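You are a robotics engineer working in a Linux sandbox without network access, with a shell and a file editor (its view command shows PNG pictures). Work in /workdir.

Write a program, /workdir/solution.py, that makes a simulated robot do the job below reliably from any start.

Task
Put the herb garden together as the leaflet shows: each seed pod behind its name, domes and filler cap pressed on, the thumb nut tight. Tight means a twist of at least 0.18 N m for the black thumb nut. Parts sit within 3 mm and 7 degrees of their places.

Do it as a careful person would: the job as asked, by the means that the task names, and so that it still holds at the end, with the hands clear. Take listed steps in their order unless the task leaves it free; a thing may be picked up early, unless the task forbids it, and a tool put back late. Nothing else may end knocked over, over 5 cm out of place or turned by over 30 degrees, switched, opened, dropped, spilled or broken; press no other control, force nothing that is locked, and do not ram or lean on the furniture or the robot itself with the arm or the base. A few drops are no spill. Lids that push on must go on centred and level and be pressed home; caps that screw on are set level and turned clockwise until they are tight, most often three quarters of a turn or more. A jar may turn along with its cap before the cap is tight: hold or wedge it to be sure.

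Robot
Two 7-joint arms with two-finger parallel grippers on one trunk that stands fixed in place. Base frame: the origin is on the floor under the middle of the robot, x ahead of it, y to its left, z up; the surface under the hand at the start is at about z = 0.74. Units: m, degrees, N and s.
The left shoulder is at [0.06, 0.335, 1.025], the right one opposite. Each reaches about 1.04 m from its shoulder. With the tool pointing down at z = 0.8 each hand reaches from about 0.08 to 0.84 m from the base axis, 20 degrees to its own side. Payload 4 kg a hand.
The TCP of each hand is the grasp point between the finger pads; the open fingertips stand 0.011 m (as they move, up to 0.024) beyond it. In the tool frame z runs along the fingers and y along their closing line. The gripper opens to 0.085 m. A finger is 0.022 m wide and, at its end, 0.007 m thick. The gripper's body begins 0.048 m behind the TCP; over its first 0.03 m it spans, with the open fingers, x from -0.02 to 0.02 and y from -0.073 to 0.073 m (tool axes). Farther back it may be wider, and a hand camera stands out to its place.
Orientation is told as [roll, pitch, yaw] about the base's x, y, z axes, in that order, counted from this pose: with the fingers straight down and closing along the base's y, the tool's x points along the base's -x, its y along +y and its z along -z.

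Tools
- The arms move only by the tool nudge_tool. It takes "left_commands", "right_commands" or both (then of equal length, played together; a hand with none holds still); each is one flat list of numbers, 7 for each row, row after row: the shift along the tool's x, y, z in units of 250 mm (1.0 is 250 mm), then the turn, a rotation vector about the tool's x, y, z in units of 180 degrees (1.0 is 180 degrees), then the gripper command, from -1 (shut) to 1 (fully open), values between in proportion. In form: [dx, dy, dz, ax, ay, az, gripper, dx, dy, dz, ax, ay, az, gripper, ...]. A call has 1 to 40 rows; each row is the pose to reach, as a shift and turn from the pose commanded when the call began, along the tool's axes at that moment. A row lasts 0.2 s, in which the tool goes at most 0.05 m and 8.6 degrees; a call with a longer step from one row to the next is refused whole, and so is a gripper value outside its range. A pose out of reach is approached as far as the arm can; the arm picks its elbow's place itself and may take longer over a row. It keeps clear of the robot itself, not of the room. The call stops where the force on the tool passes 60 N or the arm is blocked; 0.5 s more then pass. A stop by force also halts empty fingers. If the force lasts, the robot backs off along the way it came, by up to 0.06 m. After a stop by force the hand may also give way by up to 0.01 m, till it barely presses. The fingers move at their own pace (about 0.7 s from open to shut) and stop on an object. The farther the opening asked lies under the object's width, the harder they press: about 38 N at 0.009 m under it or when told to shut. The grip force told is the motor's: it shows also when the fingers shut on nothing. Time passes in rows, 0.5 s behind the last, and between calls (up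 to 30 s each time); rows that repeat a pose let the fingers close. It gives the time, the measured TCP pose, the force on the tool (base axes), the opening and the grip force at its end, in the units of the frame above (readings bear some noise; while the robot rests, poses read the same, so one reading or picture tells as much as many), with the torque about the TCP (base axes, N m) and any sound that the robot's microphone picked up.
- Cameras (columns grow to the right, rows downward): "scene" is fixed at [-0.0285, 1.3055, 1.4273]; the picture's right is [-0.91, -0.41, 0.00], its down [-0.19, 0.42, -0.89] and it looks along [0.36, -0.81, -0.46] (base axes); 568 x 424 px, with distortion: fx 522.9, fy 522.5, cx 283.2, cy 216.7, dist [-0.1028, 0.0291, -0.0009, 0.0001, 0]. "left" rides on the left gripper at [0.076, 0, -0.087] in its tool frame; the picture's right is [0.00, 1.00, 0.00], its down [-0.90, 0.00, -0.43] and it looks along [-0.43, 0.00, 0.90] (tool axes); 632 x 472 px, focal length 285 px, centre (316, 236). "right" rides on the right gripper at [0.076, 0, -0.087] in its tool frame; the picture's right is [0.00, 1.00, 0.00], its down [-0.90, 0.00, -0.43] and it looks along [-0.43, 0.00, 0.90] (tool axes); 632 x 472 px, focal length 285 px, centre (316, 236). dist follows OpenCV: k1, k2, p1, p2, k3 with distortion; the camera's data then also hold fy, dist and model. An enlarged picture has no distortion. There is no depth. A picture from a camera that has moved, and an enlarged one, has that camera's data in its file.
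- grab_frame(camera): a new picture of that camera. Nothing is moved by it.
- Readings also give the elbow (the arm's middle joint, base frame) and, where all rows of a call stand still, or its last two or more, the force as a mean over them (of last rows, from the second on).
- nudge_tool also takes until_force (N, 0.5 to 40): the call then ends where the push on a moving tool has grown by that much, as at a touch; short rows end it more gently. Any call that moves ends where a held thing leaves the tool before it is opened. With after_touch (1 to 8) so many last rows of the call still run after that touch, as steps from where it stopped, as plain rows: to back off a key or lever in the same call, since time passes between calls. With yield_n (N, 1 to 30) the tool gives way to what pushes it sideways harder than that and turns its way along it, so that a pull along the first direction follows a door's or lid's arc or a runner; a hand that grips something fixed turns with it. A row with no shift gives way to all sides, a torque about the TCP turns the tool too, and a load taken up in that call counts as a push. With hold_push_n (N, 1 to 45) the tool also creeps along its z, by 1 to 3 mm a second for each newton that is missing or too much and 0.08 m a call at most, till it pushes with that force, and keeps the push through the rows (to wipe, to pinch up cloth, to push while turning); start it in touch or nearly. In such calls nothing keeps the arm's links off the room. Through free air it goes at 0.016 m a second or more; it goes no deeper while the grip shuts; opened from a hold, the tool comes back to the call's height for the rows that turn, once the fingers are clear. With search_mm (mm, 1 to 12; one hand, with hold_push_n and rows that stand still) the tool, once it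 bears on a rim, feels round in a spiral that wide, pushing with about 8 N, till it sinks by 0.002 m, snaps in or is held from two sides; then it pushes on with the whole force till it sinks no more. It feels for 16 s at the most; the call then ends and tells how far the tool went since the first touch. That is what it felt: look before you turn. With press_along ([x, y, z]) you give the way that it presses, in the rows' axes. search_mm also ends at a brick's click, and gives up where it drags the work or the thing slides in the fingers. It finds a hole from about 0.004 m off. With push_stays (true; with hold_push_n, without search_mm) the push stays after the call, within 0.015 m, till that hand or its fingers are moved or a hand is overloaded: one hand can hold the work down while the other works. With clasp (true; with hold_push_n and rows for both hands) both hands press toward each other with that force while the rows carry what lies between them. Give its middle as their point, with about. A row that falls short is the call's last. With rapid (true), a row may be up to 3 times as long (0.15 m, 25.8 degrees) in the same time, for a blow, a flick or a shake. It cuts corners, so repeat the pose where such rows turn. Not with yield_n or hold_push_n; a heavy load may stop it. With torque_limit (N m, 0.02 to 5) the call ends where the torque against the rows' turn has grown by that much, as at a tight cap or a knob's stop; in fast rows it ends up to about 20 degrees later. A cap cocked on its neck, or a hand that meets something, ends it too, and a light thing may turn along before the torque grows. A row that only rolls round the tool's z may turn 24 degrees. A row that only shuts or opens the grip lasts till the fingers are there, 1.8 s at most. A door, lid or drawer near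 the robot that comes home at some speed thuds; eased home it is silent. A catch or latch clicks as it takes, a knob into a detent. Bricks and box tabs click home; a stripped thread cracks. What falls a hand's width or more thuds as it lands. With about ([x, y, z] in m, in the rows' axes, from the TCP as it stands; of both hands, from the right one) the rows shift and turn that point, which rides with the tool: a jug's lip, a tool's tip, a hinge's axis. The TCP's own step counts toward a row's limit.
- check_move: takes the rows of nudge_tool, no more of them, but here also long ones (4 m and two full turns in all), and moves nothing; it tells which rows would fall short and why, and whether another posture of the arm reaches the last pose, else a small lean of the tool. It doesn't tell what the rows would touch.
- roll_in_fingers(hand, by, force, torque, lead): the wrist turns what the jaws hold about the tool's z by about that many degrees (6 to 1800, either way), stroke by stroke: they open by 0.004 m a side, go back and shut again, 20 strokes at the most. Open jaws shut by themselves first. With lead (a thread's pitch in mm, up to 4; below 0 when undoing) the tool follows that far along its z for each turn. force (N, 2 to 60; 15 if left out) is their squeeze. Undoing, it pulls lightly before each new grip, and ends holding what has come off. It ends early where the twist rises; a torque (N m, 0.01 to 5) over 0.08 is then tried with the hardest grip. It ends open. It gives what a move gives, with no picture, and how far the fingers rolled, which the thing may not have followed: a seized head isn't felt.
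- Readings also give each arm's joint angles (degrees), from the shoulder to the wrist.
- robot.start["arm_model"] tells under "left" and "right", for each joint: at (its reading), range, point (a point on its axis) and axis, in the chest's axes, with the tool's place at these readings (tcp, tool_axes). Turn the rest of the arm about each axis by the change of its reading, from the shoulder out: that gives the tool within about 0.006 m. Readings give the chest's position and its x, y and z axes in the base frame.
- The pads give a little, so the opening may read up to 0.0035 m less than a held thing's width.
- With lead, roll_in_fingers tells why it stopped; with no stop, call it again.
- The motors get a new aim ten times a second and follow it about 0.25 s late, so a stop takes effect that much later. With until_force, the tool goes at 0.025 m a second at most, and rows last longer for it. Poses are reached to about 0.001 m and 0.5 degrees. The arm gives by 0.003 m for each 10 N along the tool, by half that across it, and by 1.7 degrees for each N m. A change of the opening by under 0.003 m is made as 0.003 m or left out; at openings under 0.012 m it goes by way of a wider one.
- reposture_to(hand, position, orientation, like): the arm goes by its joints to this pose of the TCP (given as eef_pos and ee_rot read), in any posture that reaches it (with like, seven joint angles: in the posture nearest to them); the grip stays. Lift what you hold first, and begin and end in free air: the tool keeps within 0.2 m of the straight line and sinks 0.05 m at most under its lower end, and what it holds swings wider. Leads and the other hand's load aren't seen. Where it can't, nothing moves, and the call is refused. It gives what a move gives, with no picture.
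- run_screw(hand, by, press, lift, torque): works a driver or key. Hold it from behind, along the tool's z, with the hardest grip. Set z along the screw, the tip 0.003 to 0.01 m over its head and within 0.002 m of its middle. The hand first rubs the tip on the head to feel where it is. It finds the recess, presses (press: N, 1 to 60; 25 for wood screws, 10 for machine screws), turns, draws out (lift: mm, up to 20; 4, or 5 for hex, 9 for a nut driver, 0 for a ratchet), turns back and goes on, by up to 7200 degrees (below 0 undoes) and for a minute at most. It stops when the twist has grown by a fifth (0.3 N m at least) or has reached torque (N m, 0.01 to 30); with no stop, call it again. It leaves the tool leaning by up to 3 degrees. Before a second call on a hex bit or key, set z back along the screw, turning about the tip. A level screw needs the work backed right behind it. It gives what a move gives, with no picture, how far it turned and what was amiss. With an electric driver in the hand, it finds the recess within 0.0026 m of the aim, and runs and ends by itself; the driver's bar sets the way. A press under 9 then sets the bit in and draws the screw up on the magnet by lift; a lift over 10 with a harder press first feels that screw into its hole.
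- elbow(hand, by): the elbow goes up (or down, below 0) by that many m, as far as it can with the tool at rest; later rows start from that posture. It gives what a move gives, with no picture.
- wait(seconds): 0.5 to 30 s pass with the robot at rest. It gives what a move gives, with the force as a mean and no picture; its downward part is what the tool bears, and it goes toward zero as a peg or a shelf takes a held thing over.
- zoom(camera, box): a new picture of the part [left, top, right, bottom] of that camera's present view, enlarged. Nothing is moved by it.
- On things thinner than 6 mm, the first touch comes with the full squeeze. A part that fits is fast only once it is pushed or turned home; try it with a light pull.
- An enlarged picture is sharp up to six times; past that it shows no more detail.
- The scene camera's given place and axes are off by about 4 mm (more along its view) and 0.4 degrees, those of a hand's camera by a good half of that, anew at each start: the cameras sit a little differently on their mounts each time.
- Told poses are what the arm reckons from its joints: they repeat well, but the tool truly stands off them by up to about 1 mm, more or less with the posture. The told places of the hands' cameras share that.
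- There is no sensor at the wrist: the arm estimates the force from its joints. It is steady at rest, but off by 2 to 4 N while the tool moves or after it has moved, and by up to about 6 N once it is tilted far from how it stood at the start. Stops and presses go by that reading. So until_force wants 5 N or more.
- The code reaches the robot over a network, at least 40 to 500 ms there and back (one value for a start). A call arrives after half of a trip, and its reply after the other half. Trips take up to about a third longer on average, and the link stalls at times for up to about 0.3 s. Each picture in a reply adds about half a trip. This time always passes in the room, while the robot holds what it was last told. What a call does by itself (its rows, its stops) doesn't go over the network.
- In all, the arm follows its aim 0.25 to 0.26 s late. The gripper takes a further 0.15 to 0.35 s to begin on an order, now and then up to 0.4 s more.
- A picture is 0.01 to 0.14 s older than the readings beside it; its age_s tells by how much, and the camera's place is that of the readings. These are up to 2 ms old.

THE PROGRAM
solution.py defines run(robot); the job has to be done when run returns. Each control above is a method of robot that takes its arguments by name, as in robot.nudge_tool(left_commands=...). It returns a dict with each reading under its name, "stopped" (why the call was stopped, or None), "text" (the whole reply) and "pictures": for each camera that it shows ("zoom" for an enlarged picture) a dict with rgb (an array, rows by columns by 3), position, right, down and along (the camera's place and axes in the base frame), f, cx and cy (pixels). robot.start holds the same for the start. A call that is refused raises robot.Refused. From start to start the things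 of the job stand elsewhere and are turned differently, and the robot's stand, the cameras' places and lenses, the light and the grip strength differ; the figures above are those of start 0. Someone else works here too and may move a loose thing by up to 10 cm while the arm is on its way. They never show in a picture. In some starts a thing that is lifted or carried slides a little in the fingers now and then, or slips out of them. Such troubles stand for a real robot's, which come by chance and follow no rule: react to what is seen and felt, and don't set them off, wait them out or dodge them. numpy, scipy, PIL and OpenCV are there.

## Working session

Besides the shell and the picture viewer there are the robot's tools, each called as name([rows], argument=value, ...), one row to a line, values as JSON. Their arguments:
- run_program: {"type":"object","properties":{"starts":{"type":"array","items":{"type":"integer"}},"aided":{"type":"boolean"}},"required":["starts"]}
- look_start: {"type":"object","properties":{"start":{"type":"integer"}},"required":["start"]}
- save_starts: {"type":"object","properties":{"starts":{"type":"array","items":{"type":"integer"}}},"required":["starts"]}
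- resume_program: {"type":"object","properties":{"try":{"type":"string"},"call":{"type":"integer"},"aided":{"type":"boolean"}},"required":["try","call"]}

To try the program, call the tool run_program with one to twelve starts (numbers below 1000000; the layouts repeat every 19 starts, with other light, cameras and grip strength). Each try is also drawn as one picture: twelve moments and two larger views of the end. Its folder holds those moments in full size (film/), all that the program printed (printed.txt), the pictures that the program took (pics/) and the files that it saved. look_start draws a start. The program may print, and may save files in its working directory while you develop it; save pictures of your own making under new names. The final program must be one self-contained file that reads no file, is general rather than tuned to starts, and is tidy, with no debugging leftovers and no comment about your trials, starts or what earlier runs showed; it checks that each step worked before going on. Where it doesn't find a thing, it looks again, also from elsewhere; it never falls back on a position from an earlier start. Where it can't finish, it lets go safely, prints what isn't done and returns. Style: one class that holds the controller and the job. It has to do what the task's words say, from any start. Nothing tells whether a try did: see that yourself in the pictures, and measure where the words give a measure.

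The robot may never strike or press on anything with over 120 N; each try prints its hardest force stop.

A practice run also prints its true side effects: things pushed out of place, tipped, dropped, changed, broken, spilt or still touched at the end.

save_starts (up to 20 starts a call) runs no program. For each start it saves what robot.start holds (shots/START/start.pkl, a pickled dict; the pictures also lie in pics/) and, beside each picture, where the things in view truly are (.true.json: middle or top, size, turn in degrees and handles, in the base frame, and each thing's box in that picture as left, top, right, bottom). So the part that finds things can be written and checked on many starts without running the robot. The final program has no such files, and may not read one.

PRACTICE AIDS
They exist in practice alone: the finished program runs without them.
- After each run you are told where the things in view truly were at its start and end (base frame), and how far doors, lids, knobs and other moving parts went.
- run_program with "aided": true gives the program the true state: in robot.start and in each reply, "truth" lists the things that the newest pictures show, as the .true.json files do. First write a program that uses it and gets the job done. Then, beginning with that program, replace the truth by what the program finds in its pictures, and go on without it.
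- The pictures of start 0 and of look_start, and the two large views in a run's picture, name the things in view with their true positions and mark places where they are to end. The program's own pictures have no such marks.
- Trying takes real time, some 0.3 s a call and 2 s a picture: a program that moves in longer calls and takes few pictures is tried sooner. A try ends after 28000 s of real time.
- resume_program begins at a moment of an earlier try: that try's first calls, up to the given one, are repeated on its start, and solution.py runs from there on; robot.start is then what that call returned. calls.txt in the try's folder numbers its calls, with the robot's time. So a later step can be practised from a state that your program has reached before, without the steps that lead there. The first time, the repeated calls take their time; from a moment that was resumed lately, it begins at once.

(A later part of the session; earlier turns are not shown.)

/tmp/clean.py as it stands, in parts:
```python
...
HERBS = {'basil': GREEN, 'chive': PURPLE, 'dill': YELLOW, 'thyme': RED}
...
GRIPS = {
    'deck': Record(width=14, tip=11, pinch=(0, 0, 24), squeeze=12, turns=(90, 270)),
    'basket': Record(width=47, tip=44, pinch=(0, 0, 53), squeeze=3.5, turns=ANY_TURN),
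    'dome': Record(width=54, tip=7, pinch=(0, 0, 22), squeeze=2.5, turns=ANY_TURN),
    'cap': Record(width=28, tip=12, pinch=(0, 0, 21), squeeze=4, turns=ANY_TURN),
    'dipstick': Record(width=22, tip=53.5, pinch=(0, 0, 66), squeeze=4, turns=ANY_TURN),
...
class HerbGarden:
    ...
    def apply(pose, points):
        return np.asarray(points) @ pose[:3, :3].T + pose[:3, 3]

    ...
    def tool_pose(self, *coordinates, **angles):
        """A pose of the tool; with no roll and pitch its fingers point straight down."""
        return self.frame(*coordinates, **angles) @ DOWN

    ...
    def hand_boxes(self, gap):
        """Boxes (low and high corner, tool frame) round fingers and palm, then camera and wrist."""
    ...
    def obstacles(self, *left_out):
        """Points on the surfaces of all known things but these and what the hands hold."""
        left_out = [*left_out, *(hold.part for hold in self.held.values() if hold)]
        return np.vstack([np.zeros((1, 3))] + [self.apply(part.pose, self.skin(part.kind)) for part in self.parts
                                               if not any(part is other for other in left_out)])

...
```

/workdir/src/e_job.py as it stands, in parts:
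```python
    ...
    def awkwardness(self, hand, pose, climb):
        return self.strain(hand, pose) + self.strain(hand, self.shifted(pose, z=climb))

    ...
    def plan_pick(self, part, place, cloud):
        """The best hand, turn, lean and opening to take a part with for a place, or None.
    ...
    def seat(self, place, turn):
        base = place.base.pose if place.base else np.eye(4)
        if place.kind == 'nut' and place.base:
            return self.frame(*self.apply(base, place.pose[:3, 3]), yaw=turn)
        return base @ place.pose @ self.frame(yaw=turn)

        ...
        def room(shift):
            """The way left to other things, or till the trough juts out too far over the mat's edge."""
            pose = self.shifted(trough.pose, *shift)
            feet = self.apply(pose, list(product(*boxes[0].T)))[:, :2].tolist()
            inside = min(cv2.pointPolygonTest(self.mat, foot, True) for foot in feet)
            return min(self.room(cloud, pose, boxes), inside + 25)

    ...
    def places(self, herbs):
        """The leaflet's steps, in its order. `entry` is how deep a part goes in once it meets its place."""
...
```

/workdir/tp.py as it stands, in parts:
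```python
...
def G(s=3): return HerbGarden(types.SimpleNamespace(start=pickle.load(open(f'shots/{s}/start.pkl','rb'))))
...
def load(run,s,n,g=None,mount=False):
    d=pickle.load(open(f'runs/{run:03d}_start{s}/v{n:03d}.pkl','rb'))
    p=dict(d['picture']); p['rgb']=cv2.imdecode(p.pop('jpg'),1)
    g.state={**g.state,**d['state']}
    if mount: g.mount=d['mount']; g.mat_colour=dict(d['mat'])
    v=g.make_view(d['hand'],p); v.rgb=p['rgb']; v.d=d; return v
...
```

```bash
cd /workdir; sed -n 425,490p runs/025_start69/log.txt | cut -c1-220; echo; sed -n 415,445p runs/025_start72/log.txt | cut -c1-220
```

```text
416 c256   . l 8 {'hold_push_n': 22} [613.5, 59.0, 835.0] [0.1, -7.8, -95.2] F [-5.2, 2.8, 19.4] Tz 0.04 g 26.8 20.1 q7 -113.7  ['heard: snap']
417 c257   . l 1  [613.4, 59.3, 835.0] [0.1, -7.8, -95.2] F [0.6, 0.8, 0.2] Tz 0.04 g 36.7 0.1 q7 -113.6  
418 c258   . l 2  [613.9, 60.1, 875.4] [0.1, -7.8, -95.2] F [-0.8, 1.4, 0.1] Tz 0.09 g 36.4 0.1 q7 -113.3  
419 c259   . l 1  [613.0, 59.3, 887.4] [0.1, -7.8, -95.2] F [-1.3, -0.2, 0.4] Tz 0.27 g 36.7 0.1 q7 -113.3  
419 c260 view 71 left inspect
419 c260 locate_trough (True, (0.91, 96, 0), [528.5, 29.3, 740.0, -0.0, 0.0, -5.1], '') (0s)
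419 c260 is_seated ('cap', True, [1.0, 0.65, 0.91], '') (0s)
419 c260 inspect  (5s)
419 c260 install cap ================ (86s)
419 c260 plan ('dipstick', ('left', 285, -8, 38, 5.3, '')) (8s)
427 c261   . l 1  [613.2, 59.6, 895.4] [0.1, -7.8, -95.2] F [-0.2, -0.9, 0.4] Tz 0.14 g 36.7 0.1 q7 -113.3  
429 c262   . l 9  [484.5, 220.7, 863.8] [0.1, -7.7, -75.0] F [0.9, -0.8, 2.1] Tz 0.03 g 36.7 0.1 q7 -118.6  
429 c263 view 72 left pick
429 c263 locate ('dipstick', True, [0.96, 1.0, 0.61], [485.6, 220.1, 740.0, 0.0, -0.0, -0.0], '') (0s)
431 c264   . l 3  [485.6, 222.7, 843.8] [0.2, -8.2, -75.0] F [0.0, 0.4, 1.0] Tz -0.02 g 36.7 0.0 q7 -117.7  
431 c265 view 73 left pick
431 c265 locate ('dipstick', True, [1.0, 1.0, 0.59], [485.5, 219.9, 740.0, -0.0, -0.0, -0.0], '') (0s)
433 c266   . l 6 {'until_force': 6} [483.8, 221.4, 818.4] [-0.4, -7.8, -74.9] F [0.1, -0.9, 0.9] Tz 0.06 g 36.7 0.1 q7 -118.0  
434 c267   . l 1  [484.2, 221.6, 818.7] [-0.4, -7.8, -74.9] F [-0.1, -0.9, 0.1] Tz 0.11 g 22.0 20.2 q7 -118.0  
434 c267 pick  (35s)
434 c267 aim RAISED Setback('the dipstick cannot be brought to its place as it is held')
434 c267 insert RAISED Setback('the dipstick cannot be brought to its place as it is held')
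434 c267 install RAISED Setback('the dipstick cannot be brought to its place as it is held')
439 c268   . l 20  [466.9, -205.8, 912.7] [0.0, -8.0, -105.1] F [-0.3, -2.5, 0.4] Tz 0.18 g 22.0 20.3 q7 -131.5  
439 c269 view 74 left aim
439 c269 locate_held ([8.5, 1.5, 78.1, -172.3, -1.4, 105.0], '') (0s)
439 c269 aim  (12s)
441 c270   . l 8  [480.2, -157.8, 855.1] [-0.5, -7.5, -104.9] F [-0.6, 0.5, -0.3] Tz 0.01 g 22.0 20.6 q7 -129.3  
442 c271   . l 1  [479.6, -156.8, 845.1] [-1.0, -7.8, -104.9] F [0.4, 0.2, 1.0] Tz 0.18 g 22.0 20.5 q7 -129.0  
444 c272   . l 7 {'until_force': 6} [480.6, -158.8, 818.7] [-0.6, -8.2, -104.4] F [-0.8, -0.1, 3.4] Tz 0.08 g 22.0 20.5 q7 -129.2  
444 c272 insert  (24s)
445 c273   . l 1  [479.8, -158.4, 816.7] [-0.2, -7.9, -104.5] F [-0.1, 1.2, -0.3] Tz -0.13 g 29.5 0.1 q7 -129.6  
446 c274   . l 1  [479.8, -158.4, 816.7] [-0.2, -7.9, -104.5] F [0.0, 1.0, -0.5] Tz -0.15 g 37.6 0.0 q7 -129.6  
447 c275   . l 2  [480.2, -158.4, 855.2] [-0.2, -7.9, -104.5] F [0.5, -0.4, 0.4] Tz -0.02 g 37.6 0.1 q7 -129.2  
447 c275 let_go  (30s)
452 c276   . l 18  [403.8, 519.1, 1070.3] [-0.3, 0.1, -61.9] F [0.6, 0.5, 0.8] Tz 0.1 g 37.6 0.1 q7 -89.8  
455 c277   . r 11  [400.0, -131.1, 1100.7] [0.1, 0.3, -148.8] F [-1.1, -1.1, 0.4] Tz 0.27 g 85.1 0.1 q7 -14.7  
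455 c278 view 75 right recover
458 c279   . r 5  [588.9, -129.8, 1099.1] [0.1, 19.7, -158.7] F [0.4, 0.1, 0.2] Tz 0.15 g 85.1 0.0 q7 -18.0  
458 c280 view 76 right recover
460 c281   . r 9  [588.5, -450.1, 1098.9] [-0.4, 19.8, 167.5] F [0.4, -0.7, -1.1] Tz 0.09 g 85.1 0.0 q7 -13.4  
460 c282 view 77 right recover
463 c283   . r 5  [421.6, -499.4, 1099.8] [0.1, 0.2, 155.1] F [-1.0, -0.1, 1.7] Tz 0.37 g 85.1 0.1 q7 -9.3  
463 c284 view 78 right recover
464 c285   . r 2  [398.8, -520.3, 1070.3] [0.1, 0.1, 151.0] F [-0.5, 0.3, 0.5] Tz 0.18 g 85.1 0.1 q7 -8.3  
470 c286   . l 20  [401.9, 130.9, 1099.3] [-0.3, -0.1, 149.2] F [-0.7, -0.2, -0.3] Tz -0.1 g 84.8 0.1 q7 -9.2  
470 c287 view 79 left recover
471 c288   . l 5  [590.5, 129.7, 1100.3] [0.3, 19.8, 158.7] F [-1.1, 0.5, -0.2] Tz 0.02 g 84.8 0.0 q7 -10.5  
471 c289 view 80 left recover
475 c290   . l 9  [587.5, 449.0, 1099.2] [0.2, 20.2, -167.3] F [0.3, 0.1, 0.2] Tz -0.11 g 84.8 0.1 q7 -6.2  
475 c291 view 81 left recover
477 c292   . l 5  [420.5, 501.9, 1100.6] [0.1, 0.2, -155.4] F [0.3, -0.3, -0.6] Tz 0.18 g 84.8 0.0 q7 -2.7  
477 c293 view 82 left recover
477 c293 relocate_trough (0.85, [526.5, 30.6, 740.0, 0.0, 0.0, -5.2], '') (0s)
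477 c293 recover ([], [('dipstick', [480.7, -160.6, 740.0, -0.0, 0.0, -30.0], '')]) (88s)
479 c294   . l 2  [400.3, 519.6, 1069.4] [-0.2, -0.3, -152.1] F [-1.4, -1.3, 0.8] Tz 0.05 g 84.8 0.0 q7 -2.3  
483 c295   . r 10  [452.9, -172.7, 881.7] [-0.2, -0.1, -157.6] F [-0.2, 0.3, -0.2] Tz 0.14 g 85.1 0.0 q7 -27.2  
483 c296 view 83 right pick
486 c297   . r 12  [468.8, -133.2, 921.4] [-0.1, 0.1, 112.7] F [-0.3, 0.3, -0.4] Tz 0.02 g 85.1 0.1 q7 -104.5  
486 c298 view 84 right pick
486 c298 relocate ('dipstick', 0, [481.4, -159.8, 740.0, 0.0, 0.0, -0.0], '') (1s)
486 c298 plan ('dipstick', ('right', 240, -8, 38, 6.3, '')) (11s)
501 c299   . r 18  [481.6, -156.8, 864.1] [0.1, -7.9, -119.9] F [-1.1, 0.0, 0.4] Tz 0.1 g 38.0 0.1 q7 1.9  
501 c300 view 85 right pick
501 c300 locate ('dipstick', True, [0.92, 1.0, 0.64], [481.4, -160.1, 740.0, 0.0, 0.0, -0.0], '') (0s)
503 c301   . r 3  [482.2, -158.9, 842.7] [-0.1, -8.3, -120.3] F [-0.3, 0.1, 1.6] Tz 0.29 g 38.0 0.1 q7 0.9  

472 c247   . r 8 {'hold_push_n': 22} [571.3, -148.6, 835.0] [0.2, -7.1, 179.6] F [-2.6, -1.6, 20.7] Tz 0.11 g 27.0 16.5 q7 -35.5  ['heard: snap']
474 c248   . r 1  [571.4, -148.7, 835.0] [0.2, -7.0, 179.6] F [0.4, 0.8, -1.5] Tz 0.09 g 36.1 0.1 q7 -35.6  
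475 c249   . r 2  [570.5, -148.2, 875.2] [0.3, -7.3, 179.5] F [2.5, -0.3, -1.3] Tz 0.0 g 36.1 0.1 q7 -34.6  
476 c250   . r 1  [570.5, -149.4, 887.0] [0.4, -7.4, 179.5] F [2.8, 0.5, -3.2] Tz -0.09 g 36.1 0.1 q7 -34.2  
476 c251 view 71 right inspect
476 c251 locate_trough (True, (0.95, 105, 0), [533.8, -65.1, 740.0, 0.0, -0.0, -89.8], '') (0s)
476 c251 is_seated ('cap', True, [0.95, 0.7, 0.91], '') (0s)
476 c251 inspect  (6s)
476 c251 install cap ================ (88s)
476 c251 plan ('dipstick', ('left', 30, -8, 38, 10.0, '')) (4s)
485 c252   . r 14  [400.6, -520.7, 1068.1] [-0.4, -0.1, 132.0] F [0.2, 1.5, -0.4] Tz 0.03 g 36.1 0.0 q7 -23.1  
490 c253   . l 18  [719.6, 46.2, 863.9] [0.2, -8.1, 29.9] F [-0.2, -0.6, 0.1] Tz -0.24 g 37.6 0.1 q7 112.2  
490 c254 view 72 left pick
490 c254 locate ('dipstick', True, [1.0, 1.0, 0.88], [723.0, 46.5, 740.0, -0.0, -0.0, -0.0], '') (0s)
492 c255   . l 3  [721.2, 45.2, 844.5] [-0.1, -7.8, 30.0] F [0.8, -0.7, 0.6] Tz -0.17 g 37.6 0.1 q7 111.1  
492 c256 view 73 left pick
492 c256 locate ('dipstick', True, [1.0, 1.0, 0.9], [722.8, 46.5, 740.0, -0.0, -0.0, -0.0], '') (0s)
495 c257   . l 7 {'until_force': 6} [721.5, 45.8, 818.3] [0.3, -8.1, 29.9] F [1.2, 0.4, 1.2] Tz -0.24 g 37.6 0.0 q7 109.9  
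497 c258   . l 1  [721.3, 45.6, 818.4] [0.2, -8.1, 29.9] F [1.3, 0.3, 1.3] Tz -0.15 g 22.0 17.2 q7 109.9  
497 c258 pick  (36s)
497 c258 aim RAISED Setback('the dipstick cannot be brought to its place as it is held')
497 c258 insert RAISED Setback('the dipstick cannot be brought to its place as it is held')
497 c258 install RAISED Setback('the dipstick cannot be brought to its place as it is held')
500 c259   . l 13  [540.7, 204.0, 902.5] [0.0, -8.2, 30.0] F [0.1, -1.0, 0.9] Tz -0.16 g 22.0 16.8 q7 97.2  
500 c260 view 74 left aim
500 c260 locate_held ([8.9, -0.7, 77.8, 175.7, -6.9, -149.8], '') (0s)
500 c260 aim  (10s)
504 c261   . l 8  [499.0, 178.5, 854.2] [0.3, -8.1, 30.0] F [0.6, 0.0, 1.0] Tz -0.22 g 22.0 16.7 q7 86.0  
505 c262   . l 1  [497.2, 179.5, 845.5] [0.3, -8.1, 29.9] F [1.3, 0.3, 0.7] Tz -0.07 g 22.0 17.8 q7 85.2  
507 c263   . l 7 {'until_force': 6} [497.9, 179.3, 818.1] [0.3, -8.1, 30.0] F [1.0, -1.2, 2.4] Tz -0.03 g 22.0 16.8 q7 82.4 stopped in row 7 (left hand): the force on the tool changed by as much as was asked; the command
507 c263 insert  (23s)
```

```bash
cd /workdir; grep -n "def locate_held" -A42 src/c_find.py; cat src/z_dev.py
```

```text
255:    def locate_held(self, hand, view):
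256-        """Measures how the part sits in the fingers now: it may have slid down, and a long one may have swung."""
257-        hold = self.held[hand]
258-        kind, pose = hold.part.kind, view.tool @ hold.pose
259-        about = self.shifted(view.tool, *self.apply(pose, GRIPS[kind].pinch) - view.tool[:3, 3])
260-        best, best_score = pose, .35
261-        for swing, slide in product((0,) if kind in ROUND else sorted(range(-24, 25, 3), key=abs), (0, 4, 8, 12)):
262-            guess = self.shifted(about @ self.frame(pitch=swing) @ np.linalg.inv(about) @ pose, z=-slide)
263-            slack = .7, .5, 1.5 if slide else .3, .2, 1.2 if swing else .3, .3
264-            handicap = .1 * (slide > 0) + .25 * (swing != 0) + (slide + abs(swing)) / 400
265-            if best_score < 1 - handicap:
266-                result = self.fit(self.shapes[kind], guess, [view], slack, 3, about)
267-                score = result.match - handicap - np.linalg.norm(result.pose[:2, 3] - guess[:2, 3]) ** 2 / 60
268-                if score > best_score:
269-                    best, best_score = result.pose, score
270-        self.scores = best_score #DEV
271-        hold.pose, hold.part.pose = np.linalg.inv(view.tool) @ best, best
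272-
273-    def is_seated(self, part, view):
274-        """Whether a view shows a part in its place. Putting it in may have shifted the trough."""
275-        if part.kind == 'deck':
276-            result = self.fit_around(self.shapes['seated deck'], part.pose, view, (6, 6, 0, 0, 0, 3), 21, 7)
277-            pose = result.pose @ np.linalg.inv(part.place.pose)
278-            trough = self.fit(self.shapes['trough'], pose, [view], (4, 4, 0, 0, 0, 1))
279-            self.scores = np.round([result.match, trough.match, np.linalg.norm((trough.pose - pose)[:3, 3])], 2) #DEV
280-            if min(result.match - .7, trough.match - .5) < 0 or np.linalg.norm((trough.pose - pose)[:3, 3]) > 4:
281-                return False
282-            self.part('trough').pose = pose
283-            self.settle()
284-            return True
285-        self.locate_trough(view, by_deck=part.place.on == 'deck')
286-        shape = self.shapes['seated ' + part.kind]
287-        slack, reach, pivot = (((2, 2, 1.5, 3, 1, 3), 7, (0, HUB_Y, HUB_TOP)) if part.kind == 'hood' else
288-                               ((1, 1, 3, 0, 0, 3 * (part.kind == 'post')), 5, (0, 0, 0)))
289-        result = self.fit(shape, part.pose, [view], slack, reach, part.pose @ self.frame(*pivot))
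290-        off = np.linalg.norm(self.apply(result.pose, pivot) - self.apply(part.pose, pivot))
291-        self.scores = np.round([result.match, off, self.likeness(shape, result.pose, view)], 2) #DEV
292-        return (result.match > .65 and off < max(5.5, part.place.entry / 4)
293-                and self.likeness(shape, result.pose, view) >= 0)
294-
295-    def locate_hood(self, hood, view):
296-        """The pose of the hood on its post, and how far it is turned against the trough."""
297-        view = self.without(view, [self.part('nut')])


import pickle, time, traceback, warnings; warnings.simplefilter('ignore')
class Dev(HerbGarden):
    n=0
    def __init__(s,robot):
        s.logf=open('log.txt','w'); s.T0=time.time(); s.truths={}; s.tag=''; s.ncall=0
        super().__init__(robot)
    def log(s,*a): print(f"{s.state['t']:.0f} c{s.ncall}",*a,file=s.logf,flush=True)
    def call(s,control,**kw):
        s.ncall+=1
        try: r=super().call(control,**kw)
        except s.Setback as e: s.log('REFUSED',e); raise
        heard=[l for l in r['text'].split('\n') if l.startswith('heard')]
        if control=='nudge_tool':
            h='left' if 'left_commands' in kw else 'right'; o={k:v for k,v in kw.items() if 'commands' not in k and k!='press_along'}
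            s.log('  .',h[0],len(kw[h+'_commands'])//7,o or '',(np.array(r[h+'_eef_pos'])*1000).round(1).tolist(),r[h+'_ee_rot'],'F',r[h+'_ft_force'],'Tz',r[h+'_wrist_torque'][2],'g',round(r[h+'_finger_gap']*1000,1),r[h+'_grip_force'],'q7',r[h+'_joint angles'][6],(r['stopped'] or '')[:110],heard or '')
        return r
    def make_view(s,hand,picture):
        v=super().make_view(hand,picture); v.n=s.n
        d=dict(picture); d['jpg']=cv2.imencode('.png',d.pop('rgb'))[1]
        hold=s.held[hand]
        pickle.dump(dict(hand=hand,picture=d,state={k:x for k,x in s.state.items() if k not in('pictures','arm_model')},mount=s.mount,tag=s.tag,mat=dict(s.mat_colour),
            parts=[(p.kind,p.pose,bool(p.place)) for p in s.parts],hold=hold and (hold.part.kind,hold.pose)),open(f'v{s.n:03d}.pkl','wb'))
        s.log('view',s.n,hand,s.tag); s.n+=1
        return v
    def spy(s,hand):
        T={t['name'].split()[-1]:t for t in s.state.get('truth',[])}
        s.log('SPY',*[f"{k}{[round(x*1000) for x in T[k]['centre']]} y{T[k]['yaw']} t{T[k]['tilt']}" for k in('trough','post','hood','nut') if k in T])
def ps(p): return np.r_[p[:3,3],Rotation.from_matrix(p[:3,:3]).as_euler('xyz',degrees=True)].round(1).tolist()
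def wrap(name,show=lambda s,a,r:''):
    f=getattr(HerbGarden,name)
    def w(s,*a,**k):
        old,s.tag=s.tag,name; t=time.time()
        try: r=f(s,*a,**k)
        except Exception as e: s.log(name,'RAISED',repr(e)[:150]); raise
        finally: s.tag=old
        s.log(name,show(s,a,r),f'({time.time()-t:.0f}s)'); return r
    setattr(Dev,name,w)
def tru(s,part):
    c=[t for t in s.state.get('truth',[]) if part.kind in t['name']]
    if not c: return ''
    top=np.vstack([b.corners for b in s.shapes[part.kind]]); mid=s.apply(part.pose,(top.max(0)+top.min(0))/2)
    t=min(c,key=lambda t:np.linalg.norm(np.array(t['centre'])*1000-mid))
    return f"err{(mid-np.array(t['centre'])*1000).round(1).tolist()} yaw{t['yaw']} tilt{t['tilt']}"
wrap('survey',lambda s,a,r:([(p.kind,ps(p.pose)) for p in s.parts],s.missing(),{h:ps(m) for h,m in s.mount.items()}))
wrap('plan',lambda s,a,r:(a[0].kind,r and (r.hand,r.turn,r.lean,r.opening,round(float(r.cost),1),'' if r.place.base else (s.tipped(r.place.pose),ps(r.place.pose)[:3]))))
wrap('locate',lambda s,a,r:(a[0].kind,bool(r),s.scores,ps(a[0].pose),tru(s,a[0])))
wrap('relocate',lambda s,a,r:(a[0].kind,s.tipped(a[0].pose),ps(a[0].pose),tru(s,a[0])))
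wrap('locate_held',lambda s,a,r:(ps(s.held[a[0]].pose),tru(s,s.held[a[0]].part)))
wrap('locate_top',lambda s,a,r:(a[1].kind,r,s.scores,ps(a[1].pose),tru(s,a[1])))
wrap('locate_trough',lambda s,a,r:(r,s.scores,ps(s.part('trough').pose),tru(s,s.part('trough'))))
wrap('relocate_trough',lambda s,a,r:(s.scores,ps(s.part('trough').pose),tru(s,s.part('trough'))))
wrap('is_seated',lambda s,a,r:(a[0].kind,bool(r),s.scores.tolist(),tru(s,a[0])))
wrap('locate_hood',lambda s,a,r:(round(float(r[1]),1),s.scores.tolist()))
wrap('resists',lambda s,a,r:r)
wrap('recover',lambda s,a,r:(s.missing(),[(p.kind,ps(p.pose),tru(s,p)) for p in s.parts if not p.place and(s.tipped(p.pose) or p.upset or p.pose[2,3]>750)]))
wrap('install',lambda s,a,r:a[0].kind+' ================')
for n in('make_room','let_go','inspect','pick','aim','insert','draw_near','tighten','press_home','straighten','retighten'): wrap(n)
```

```bash
cd /workdir; cat src/d_move.py; cat dry.py | head -60
```

```text
    # ---------------------------------------------------------------- the arms

    def call(self, control, **arguments):
        try:
            reply = getattr(self.robot, control)(**arguments)
        except self.robot.Refused as refusal:
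            raise self.Setback(f'{control} was refused: {refusal}') from refusal
        self.state = {**self.state, **reply}
        self.snaps += 'heard: snap' in reply['text']
        return reply

    def tool_pose(self, *coordinates, **angles):
        """A pose of the tool; with no roll and pitch its fingers point straight down."""
        return self.frame(*coordinates, **angles) @ DOWN

    def tool(self, hand):
        return self.tool_pose(*1000 * np.array(self.state[hand + '_eef_pos']), *self.state[hand + '_ee_rot'])

    def gap(self, hand):
        return 1000 * self.state[hand + '_finger_gap']

    @staticmethod
    def fingertip(gap):
        """How far the fingertips stand beyond the TCP at this opening."""
        return np.sqrt(57.15 ** 2 - (gap / 2 - 4.9) ** 2) - 32.3

    def hand_boxes(self, gap):
        """Boxes (low and high corner, tool frame) round fingers and palm, then camera and wrist."""
        half, tip = gap / 2, self.fingertip(gap)
        finger = np.array([
            [(-11, half, tip - 38), (11, half + 7.5, tip)],
            [(-11, half, tip - 45), (11, half + 14, tip - 7)],
            [(-19.5, half, tip - 62), (19.5, half + 20, tip - 40)],
            [(-14, half, tip - 62), (14, half + 32, tip - 45)],
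            [(-19.5, half / 2 + 4, -92), (19.5, 58 + gap / 6, tip - 62)]])
        rest = [[(-20, -42, -100), (20, 42, -48)], [(65, -14, -115), (97, 14, -78)],
                [(-55, -20, -120), (70, 20, -80)], [(-44, -44, -330), (44, 44, -98)],
                [(35, -46, -162), (80, 46, -138)]]
        return np.vstack([finger, np.sort(finger * (1, -1, 1), axis=1), rest])

    @staticmethod
    def wrist(hand, pose):
        return pose[:3, 3] - WRIST_TO_TCP * pose[:3, 2] - SHOULDERS[hand]

    def swing(self, hand, pose):
        """The hand's turn about the vertical, from 0 to 360 between the stops of its last joint."""
        return (self.heading(-pose[:3, 0]) - self.heading(self.wrist(hand, pose))) % 360

    def strain(self, hand, pose):
        """How awkward a pose is for an arm: 0 when easy, infinite when out of reach."""
        wrist = self.wrist(hand, pose)
        span = np.linalg.norm(wrist)
        if not NEAREST < span < FARTHEST:
            return np.inf
        rise = np.arcsin(wrist[2] / span) - np.arccos(
            (span ** 2 + FOREARM ** 2 - UPPER_ARM ** 2) / (2 * span * FOREARM))
        outward = wrist[:2] / np.linalg.norm(wrist[:2])
        forearm = np.r_[np.cos(rise) * outward, np.sin(rise)] @ pose[:3, :3]
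        bend = np.degrees(np.arccos(forearm[2]))
        from_stop = min(180 - abs(self.heading(forearm)), 180 - abs(self.swing(hand, pose) - 180))
        across = -self.heading(wrist) * np.sign(SHOULDERS[hand][1])
        if not 15 < bend < 108 or from_stop < 15 or across > 73 or (pose[:2, :2] @ forearm[:2]) @ outward < 0:
            return np.inf
        return np.maximum([span - 690, 50 - from_stop, 30 - bend, across - 60], 0) @ (1 / 20, 1 / 15, 1 / 10, 1 / 8)

    def within_reach(self, hand, pose):
        """The pose, drawn toward the shoulder or pushed away from it as far as the arm needs."""
        wrist = self.wrist(hand, pose)
        flat = np.linalg.norm(wrist[:2])
        near, far = np.sqrt(np.maximum(np.array([NEAREST, FARTHEST]) ** 2 - wrist[2] ** 2, 0))
        return self.shifted(pose, *wrist[:2] * (np.clip(flat, near, far) / flat - 1))

    def line(self, hand, start, goal, step=40.):
        """Poses from start to goal, a row apart, turning the way that the last joint allows."""
        ends = np.array([np.r_[pose[:3, 3], Rotation.from_matrix((pose @ DOWN)[:3, :3]).as_euler('xyz', degrees=True)]
                         for pose in (start, goal)])
        turn = (ends[1, 5] - ends[0, 5] + 180) % 360 - 180
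        if abs(turn) > 5 or np.linalg.norm(ends[1, :2] - ends[0, :2]) > 100:
            joint = self.state[hand + '_joint angles'][6] * np.sign(-SHOULDERS[hand][1]) + 180
            swing = joint + (self.swing(hand, start) - joint + 180) % 360 - 180
            turn = (self.swing(hand, goal) + self.heading(self.wrist(hand, goal))
                    - swing - self.heading(self.wrist(hand, start)))
        way = np.r_[ends[1, :5] - ends[0, :5], turn]
        count = int(max(np.linalg.norm(way[:3]) / step, np.linalg.norm(way[3:]) / 7.5)) + 1
        return [self.tool_pose(*ends[0] + way * (row + 1) / count) for row in range(count)]

    def nudge(self, hand, rows, **options):
        """Runs rows of (shift, rotation vector, opening); tells why the call stopped, if it did."""
        numbers = [float(number) for shift, turn, opening in rows
                   for number in (*np.divide(shift, 250), *np.divide(turn, 180), 2 * opening / WIDEST - 1)]
        stop = self.call('nudge_tool', **{hand + '_commands': numbers}, **options)['stopped']
        self.opening[hand] = rows[-1][2]
        hold = self.held[hand]
        if hold and (self.gap(hand) < hold.gap - 1.8 or 'held thing left' in (stop or '')):
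            self.held[hand] = None
            self.forget(hold.part)
            raise self.Setback(f'the {hold.part.kind} slipped out of the fingers')
        return stop

    def follow(self, hand, poses, opening=None, **options):
        """Takes the tool through these poses, in as few calls as their rows allow."""
        opening = self.opening[hand] if opening is None else opening
        origin, poses = self.tool(hand), list(poses)
        while poses:
            rows, last, back = [], np.zeros(6), np.linalg.inv(origin)
            while poses and len(rows) < 38 and np.linalg.norm(last[3:]) < 150:
                origin = poses.pop(0)
                step = back @ origin
                row = np.r_[step[:3, 3], Rotation.from_matrix(step[:3, :3]).as_rotvec(degrees=True)]
                count = int(max(np.linalg.norm(row[:3] - last[:3]) / 49, np.linalg.norm(row[3:] - last[3:]) / 8.5)) + 1
                rows += [(between[:3], between[3:], opening) for between in np.linspace(last, row, count + 1)[1:]]
                last = row
            stop = self.nudge(hand, rows, **options)
            if stop and not options and 'held thing left' not in stop:
                raise self.Setback(f'the {hand} hand was stopped: {stop}')
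            if stop:
                return stop
        return None

    def move(self, hand, goal, step=30.):
        """Goes straight to a pose. After a push the arm's aim lies deep, so that may take a second go."""
        for _ in range(3):
            path = [self.within_reach(hand, pose) for pose in self.line(hand, self.tool(hand), goal, step)]
            self.follow(hand, path)
            if np.linalg.norm((path[-1] - self.tool(hand))[:3, 3]) < 4:
                return
        raise self.Setback(f'the {hand} arm fell short of its goal')

    def rise(self, hand, height):
        """Goes straight up, by this much at least, till the hand and its load are clear."""
        self.move(hand, self.above(hand, self.shifted(self.tool(hand), z=height), self.gap(hand)))

    def grip(self, hand, opening):
        self.nudge(hand, [((0, 0, 0), (0, 0, 0), max(opening, 0))])

    def lower(self, hand, goal, force=6):
        """Goes over the goal and down to it, till a touch; tells how far above it the tool ends."""
        above = self.shifted(goal, z=self.tool(hand)[2, 3] - goal[2, 3])
        path = self.line(hand, self.tool(hand), above, 4) + self.line(hand, above, goal, 5)
        self.follow(hand, path, until_force=force)
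        return self.tool(hand)[2, 3] - goal[2, 3]

    def push(self, hand, force, rows=8, **options):
        """Presses straight down with this force."""
        down = [float(value) for value in -self.tool(hand)[2, :3]]
        self.nudge(hand, [((0, 0, 0), (0, 0, 0), self.opening[hand])] * rows,
                   hold_push_n=force, press_along=down, **options)

    # ---------------------------------------------------------------- keeping clear

    def obstacles(self, *left_out):
        """Points on the surfaces of all known things but these and what the hands hold."""
        left_out = [*left_out, *(hold.part for hold in self.held.values() if hold)]
        return np.vstack([np.zeros((1, 3))] + [self.apply(part.pose, self.skin(part.kind)) for part in self.parts
                                               if not any(part is other for other in left_out)])

    @staticmethod
    def bottom(pose, boxes):
        return pose[2, 3] + np.minimum(*(boxes * pose[2, :3]).transpose(1, 0, 2)).sum(axis=1).min()

    def room(self, cloud, pose, boxes, below=30.):
        """The least distance, up to 30, from boxes at a pose to the points, but for those well below them."""
        local = (cloud[cloud[:, 2] > self.bottom(pose, boxes) - below] - pose[:3, 3]) @ pose[:3, :3]
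        near = ((local > boxes.min(axis=(0, 1)) - 30) & (local < boxes.max(axis=(0, 1)) + 30)).all(axis=1)
        local, boxes = np.float32(local[near, None]), np.float32(boxes)
        outside = np.maximum(np.maximum(boxes[:, 0] - local, local - boxes[:, 1]), 0)
        return np.sqrt((outside ** 2).sum(axis=2).min(initial=900))

    def is_free(self, hand, pose, cloud, gap):
        """Whether hand and load pass here, well clear of what is known and over all small things."""
        bodies = [(pose, self.hand_boxes(gap))]
        hold = self.held[hand]
        if hold:
            bodies.append((pose @ hold.pose, np.array([[body.corners.min(axis=0), body.corners.max(axis=0)]
                                                       for body in self.shapes[hold.part.kind]])))
        return all(self.bottom(*body) > TABLE + 85 and self.room(cloud, *body) > 16 for body in bodies)

    def above(self, hand, pose, gap):
        """The lowest free pose over this one."""
        cloud = self.obstacles()
        for height in range(0, 400, 8):
            raised = self.within_reach(hand, self.shifted(pose, z=height))
            if self.is_free(hand, raised, cloud, gap):
                return raised
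        raise self.Setback('there is no room over the work')

    def travel(self, hand, goal, opening=None):
        """Goes up as far as needed, across and down to the goal, with the other hand out of the way."""
        other = HANDS[hand == 'left']
        if self.working == other:
            self.park(other)
        self.working = hand
        start, cloud = self.tool(hand), self.obstacles()
        gap = max(self.gap(hand), opening or 0)
        for height in np.arange(min(start[2, 3], goal[2, 3]), TABLE + 480, 15):
            first, second = (self.shifted(pose, z=max(0, height - pose[2, 3])) for pose in (start, goal))
            across = [self.within_reach(hand, pose) for pose in (first, *self.line(hand, first, second))]
            if all(self.is_free(hand, pose, cloud, gap) for pose in across):
                break
        else:
            raise self.Setback('there is no free way')
        if first[2, 3] > start[2, 3]:
            up = [self.within_reach(hand, pose) for pose in self.line(hand, start, first, 30)]
            if opening is not None and opening > self.opening[hand]:
                self.follow(hand, up)
                across = across[1:]
            else:
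                across = up + across
        else:
            across = across[1:]
        if second[2, 3] > goal[2, 3]:
            across += [self.within_reach(hand, pose) for pose in (second, *self.line(hand, second, goal, 25))]
        self.follow(hand, across, opening)
        error = np.linalg.inv(across[-1]) @ self.tool(hand)
        if np.linalg.norm(error[:3, 3]) > 12 or np.trace(error[:3, :3]) < 2.99:
            raise self.Setback(f'the {hand} arm fell short of its goal')

    def park(self, hand):
        side = np.sign(SHOULDERS[hand][1])
        spot = np.array([400, 520 * side, TABLE + 330])
        swing = np.clip(self.swing(hand, self.tool(hand)), 90, 270)
        self.travel(hand, self.tool_pose(*spot, yaw=self.heading(spot - SHOULDERS[hand]) + swing))
        self.working = None

from tp import *
import sys,traceback
class Fake:
    class Refused(Exception): pass
def dry(s):
    g=G(s%19); g.robot=Fake(); g.mount,g.parts,g.mat=pickle.load(open(f'v/survey{s}.pkl','rb')); g.state=dict(g.state); [setattr(p,"upset",False) for p in g.parts]; g.relocate=lambda p,v:setattr(p,"upset",False)
    st=dict(t=0,calls=0,width=None); out=[]
    def call(control,**kw):
        h='left' if 'left_commands' in kw else 'right'; rows=np.reshape(kw[h+'_commands'],(-1,7))
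        d=np.diff(np.vstack([np.zeros(7),rows]),axis=0); assert len(rows)<=40 and np.linalg.norm(d[:,:3],axis=1).max()<=.2 and abs(rows[:,6]).max()<=1
        r=rows[-1]; M=np.eye(4); M[:3,3]=r[:3]*250; M[:3,:3]=Rotation.from_rotvec(r[3:6]*np.pi).as_matrix(); T=g.tool(h)@M
        g.state[h+'_eef_pos']=T[:3,3]/1000; g.state[h+'_ee_rot']=Rotation.from_matrix((T@DOWN)[:3,:3]).as_euler('xyz',degrees=True)
        gap=(r[6]+1)/2*85; g.state[h+'_finger_gap']=max(gap,st['width'] or 0)/1000; g.state[h+'_grip_force']=20; g.state[h+'_wrist_torque']=[0,0,.5*(gap<25)]; g.snaps+=kw.get('hold_push_n')==45
        g.state[h+'_joint angles']=[0]*6+[(g.swing(h,T)-180)*(-1 if h=='left' else 1)]
        st['t']+=len(rows)*.2+.7; st['calls']+=1
        return dict(stopped=None)
    g.call=call; g.look=lambda *a:None; g.locate=g.locate_top=g.locate_trough=g.is_seated=lambda *a,**k:True; g.straighten=lambda h,n:out.append(str(pp(h,h.place,g.obstacles(h)).lean)); g.complete=g.locate_held=lambda *a:None
    g.survey=lambda:None; g.read_labels=lambda v:list(HERBS)
    pp=g.plan_pick
    def plan_pick(part,place,*a):
        r=pp(part,place,*a); st['width']=GRIPS[part.kind].width
        out.append(f"{part.kind[:4]}:{r.hand[0]}{r.lean or ''}{'' if place.base else '~'}({r.cost:.0f})" if r else part.kind+':none'); return r
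    g.plan_pick=plan_pick
    def rec(): raise SystemExit
    g.recover=rec
    t=time.time(); p0=g.part('trough').pose
    try: g.run()
    except SystemExit: pass
    print(s,f"{time.time()-t:.0f}s sim{st['t']:.0f} calls{st['calls']} drag{(g.part('trough').pose-p0)[:2,3]}",*out,flush=True)
for s in sys.argv[1:]: dry(int(s))
```

```bash
cd /workdir; cat tp.py; cat > t47.py <<'EOF'
from tp import *
import sys
for run,s,vn,hand,tool in ((25,69,73,'left',([484.2, 221.6, 818.7],[-0.4, -7.8, -74.9])),(25,72,73,'left',([721.3, 45.6, 818.4],[0.2, -8.1, 29.9]))):
    d=pickle.load(open(f'runs/{run:03d}_start{s}/v{vn:03d}.pkl','rb'))
    g=G(s%19); g.state={**g.state,**d['state']}
    g.parts=[Record(kind=k,pose=p,place=pl,upset=False) for k,p,pl in d['parts']]
    part=g.part('dipstick')
    place=g.places(HERBS)[14]; place.base=g.part('deck')
    cloud=g.obstacles(part)
    plan=g.plan_pick(part,place,cloud)
    print(s,plan.hand,plan.turn,plan.lean,plan.cost)
    T=g.tool_pose(*tool[0],*tool[1])
    for name,P in(('plan',plan.pose),('real',T)):
        hold=np.linalg.inv(P)@part.pose
        hold[1,3]-=g.apply(hold,GRIPS['dipstick'].pinch)[1]
        print(name,hold[:3,3].round(1))
        for turn in place.turns:
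            pose=g.seat(place,turn)@np.linalg.inv(hold)
            r=[round(float(g.room(cloud,pose,g.hand_boxes(gap),.5)),1) for gap in(22,30)]
            if min(r)>0: print('  ',turn,round(g.awkwardness(hand,pose,65),1),r,round(pose[2,1],3))
EOF
python t47.py
```

```text
import warnings; warnings.simplefilter("ignore")
import pickle,numpy as np,cv2,time,types
from scipy.spatial.transform import Rotation
src=''.join(open('src/'+f).read() for f in('a_head.py','b_see.py','c_find.py','d_move.py','e_job.py'))
exec(src)
def G(s=3): return HerbGarden(types.SimpleNamespace(start=pickle.load(open(f'shots/{s}/start.pkl','rb'))))
def pv(g,f,hand='left',gap=.085):
    p=pickle.load(open(f,'rb'))
    Rc=np.c_[p['right'],p['down'],p['along']]; M=np.array([[0,1,0],[-.9025,0,-.4307],[-.4307,0,.9025]]).T
    R=Rc@M.T; t=np.array(p['position'])-R@[.076,0,-.087]
    g.state=dict(g.state); g.state[hand+'_eef_pos']=t; g.state[hand+'_ee_rot']=Rotation.from_matrix(R@np.diag([-1,1,-1.])).as_euler('xyz',degrees=True); g.state[hand+'_finger_gap']=gap
    v=g.make_view(hand,p); v.rgb=p['rgb']; return v
def draw(g,v,items,sc=1,im=None):
    im=cv2.resize(v.rgb[:,:,::-1],None,fx=sc,fy=sc,interpolation=cv2.INTER_CUBIC) if im is None else im
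    for shape,pose in items:
        P,N,C,B=g.outline(g.shapes[shape] if isinstance(shape,str) else shape,pose,v)
        px=g.project(v,P); ok=g.classes_at(v,px)&SEEN>0
        for (a,b),o in zip((px+.5)*sc-.5,ok):
            if abs(a)<5000 and abs(b)<5000: cv2.circle(im,(int(a*8),int(b*8)),7,(255,0,255) if o else (255,255,0),-1,cv2.LINE_AA,3)
    return im
def cls(v):
    im=np.zeros((*v.classes.shape,3),np.uint8)
    for c,col in((SEEN,(128,0,128)),(MAT,(60,110,60)),(PALE,(230,230,230)),(BLACK,(70,70,70)),(BROWN,(20,60,110)),(WOOD,(100,160,200)),(CLEAR,(255,220,150)),(BLUE,(255,0,0)),(PURPLE,(220,0,160)),(RED,(0,0,255)),(ORANGE,(0,130,255)),(YELLOW,(0,240,255)),(GREEN,(0,255,0))): im[v.classes&c>0]=col
    return im
def tile(ims,n,f='v/m1.png',sc=1):
    ims=[cv2.resize(i,None,fx=sc,fy=sc,interpolation=cv2.INTER_AREA) for i in ims]
    while len(ims)%n: ims.append(ims[0]*0)
    cv2.imwrite(f,np.vstack([np.hstack(ims[i:i+n]) for i in range(0,len(ims),n)]))
def ps(p): return np.r_[p[:3,3],Rotation.from_matrix(p[:3,:3]).as_euler('xyz',degrees=True)].round(2).tolist()
def resid(g,kind,pose,v,reach=2.5):
    shape=g.shapes[kind]; P,N,C,B=g.outline(shape,pose,v); ok=g.classes_at(v,g.project(v,P))&SEEN>0; B=B[ok]
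    e=g.edges(shape,pose,v,reach); sc=e.strength*np.exp(-.5*(e.offsets/1.2)**2); k=sc.argmax(1); i=np.arange(len(k)); o=e.offsets[i,k]; good=sc[i,k]>.05
    n=e.normals@pose[:3,:3]; out=[]
    for b in np.unique(B):
        m=good&(B==b)
        if m.sum()<8: continue
        A=np.c_[n[m,0],n[m,1],n[m,0]**2,n[m,1]**2]; x=np.linalg.solve(A.T@A+.05*np.eye(4),A.T@o[m]); out.append(f'{b}:{x.round(1).tolist()}')
    return ' '.join(out)
def load(run,s,n,g=None,mount=False):
    d=pickle.load(open(f'runs/{run:03d}_start{s}/v{n:03d}.pkl','rb'))
    p=dict(d['picture']); p['rgb']=cv2.imdecode(p.pop('jpg'),1)
    g.state={**g.state,**d['state']}
    if mount: g.mount=d['mount']; g.mat_colour=dict(d['mat'])
    v=g.make_view(d['hand'],p); v.rgb=p['rgb']; v.d=d; return v
HerbGarden.note=lambda s,k,p,sc:sc>.3 and getattr(s,'verbose',0) and print('   ',k,ps(p),round(sc,2))
HerbGarden.log=HerbGarden.spy=lambda *a:None
69 left 285 -8 5.204848406142858
plan [ 9.2  0.  78.8]
   0 0.0 [2.6, 1.6] -0.0
   330 0.0 [2.1, 1.1] -0.0
   345 0.0 [7.3, 6.5] -0.0
real [ 8.9  0.5 78.2]
   0 0.0 [0.8, 1.7] -0.007
   330 0.0 [0.9, 1.0] -0.007
   345 0.0 [0.7, 6.6] -0.007
72 left 30 -8 8.795387349748255
plan [ 9.2  0.  78.8]
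   225 0.0 [2.1, 1.1] 0.0
   240 0.0 [7.3, 6.5] 0.0
   255 0.0 [2.6, 1.6] 0.0
real [ 9.2 -0.2 77.9]
   225 0.0 [1.0, 1.1] 0.003
   240 0.0 [0.4, 6.6] 0.003
   255 0.0 [0.7, 1.5] 0.003
```

```bash
cd /workdir; grep -n "locate_trough\|====\|RAISED" runs/025_start72/log.txt | awk '{print}' | sed 's/(0s)//' | cut -c1-130 | awk 'BEGIN{p=""} /locate_trough/{y=$(NF-1); if(y!=p)print; p=y; next} {print}' | tail -50
```

```text
53:100 c44 locate_trough (True, (0.96, 150, 0), [592.2, -16.9, 740.0, 0.0, -0.0, -90.9], '') 
68:114 c53 install deck ================ (70s)
82:129 c61 locate_trough (True, (0.91, 475, 0), [532.0, -67.3, 740.0, 0.0, -0.0, -90.3], '') 
91:139 c67 locate_trough (True, (0.92, 333, 0), [532.2, -67.0, 740.0, 0.0, -0.0, -90.4], '') 
94:139 c67 install basket ================ (46s)
120:165 c81 install basket ================ (54s)
146:188 c95 install basket ================ (46s)
160:201 c103 locate_trough (True, (0.89, 226, 0), [532.4, -66.8, 740.0, 0.0, -0.0, -90.3], '') 
172:211 c109 install basket ================ (50s)
198:235 c123 install basil ================ (47s)
224:259 c137 install chive ================ (49s)
238:272 c145 locate_trough (True, (0.93, 174, 0), [532.5, -66.5, 740.0, 0.0, -0.0, -90.4], '') 
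250:282 c151 install dill ================ (51s)
264:293 c159 locate_trough (True, (0.95, 163, 0), [532.6, -66.4, 740.0, 0.0, -0.0, -90.3], '') 
276:303 c165 install thyme ================ (47s)
301:334 c181 locate_trough (True, (0.84, 150, 0), [532.5, -66.7, 740.0, 0.0, -0.0, -90.1], '') 
304:334 c181 install dome ================ (71s)
318:355 c189 locate_trough (True, (0.97, 198, 0), [532.4, -67.0, 740.0, 0.0, -0.0, -90.3], '') 
329:368 c197 locate_trough (True, (0.89, 190, 0), [532.3, -64.8, 740.0, 0.0, -0.0, -90.4], '') 
332:368 c197 install dome ================ (84s)
346:388 c205 locate_trough (True, (0.93, 152, 0), [532.2, -64.7, 740.0, 0.0, -0.0, -90.3], '') 
367:411 c219 install dome ================ (127s)
381:431 c227 locate_trough (True, (0.99, 153, 0), [532.8, -64.8, 740.0, 0.0, -0.0, -90.4], '') 
395:444 c235 install dome ================ (93s)
420:476 c251 locate_trough (True, (0.95, 105, 0), [533.8, -65.1, 740.0, 0.0, -0.0, -89.8], '') 
423:476 c251 install cap ================ (88s)
435:497 c258 aim RAISED Setback('the dipstick cannot be brought to its place as it is held')
436:497 c258 insert RAISED Setback('the dipstick cannot be brought to its place as it is held')
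437:497 c258 install RAISED Setback('the dipstick cannot be brought to its place as it is held')
468:542 c284 relocate_trough (0.93, [533.3, -66.5, 740.0, 0.0, -0.0, -90.3], '') 
497:585 c302 locate_trough (True, (0.84, 73, 0), [535.1, -64.4, 740.0, 0.0, -0.0, -90.5], '') 
500:585 c302 install dipstick ================ (89s)
523:612 c316 locate_trough (True, (0.99, 183, 0), [533.9, -66.6, 740.0, 0.0, -0.0, -90.6], '') 
526:612 c316 install post ================ (56s)
540:628 c324 locate_trough (True, (1.0, 155, 0), [534.3, -66.9, 740.0, 0.0, -0.0, -90.5], '') 
554:639 c331 install hood ================ (63s)
569:664 c340 locate_trough (True, (1.0, 56, 0), [534.0, -67.2, 740.0, 0.0, -0.0, -90.4], '') 
634:812 c396 locate_trough (True, (0.91, 89, 21), [524.0, -69.0, 740.0, 0.0, -0.0, -95.9], '') (1s)
661:841 c413 install nut ================ (613s)
```

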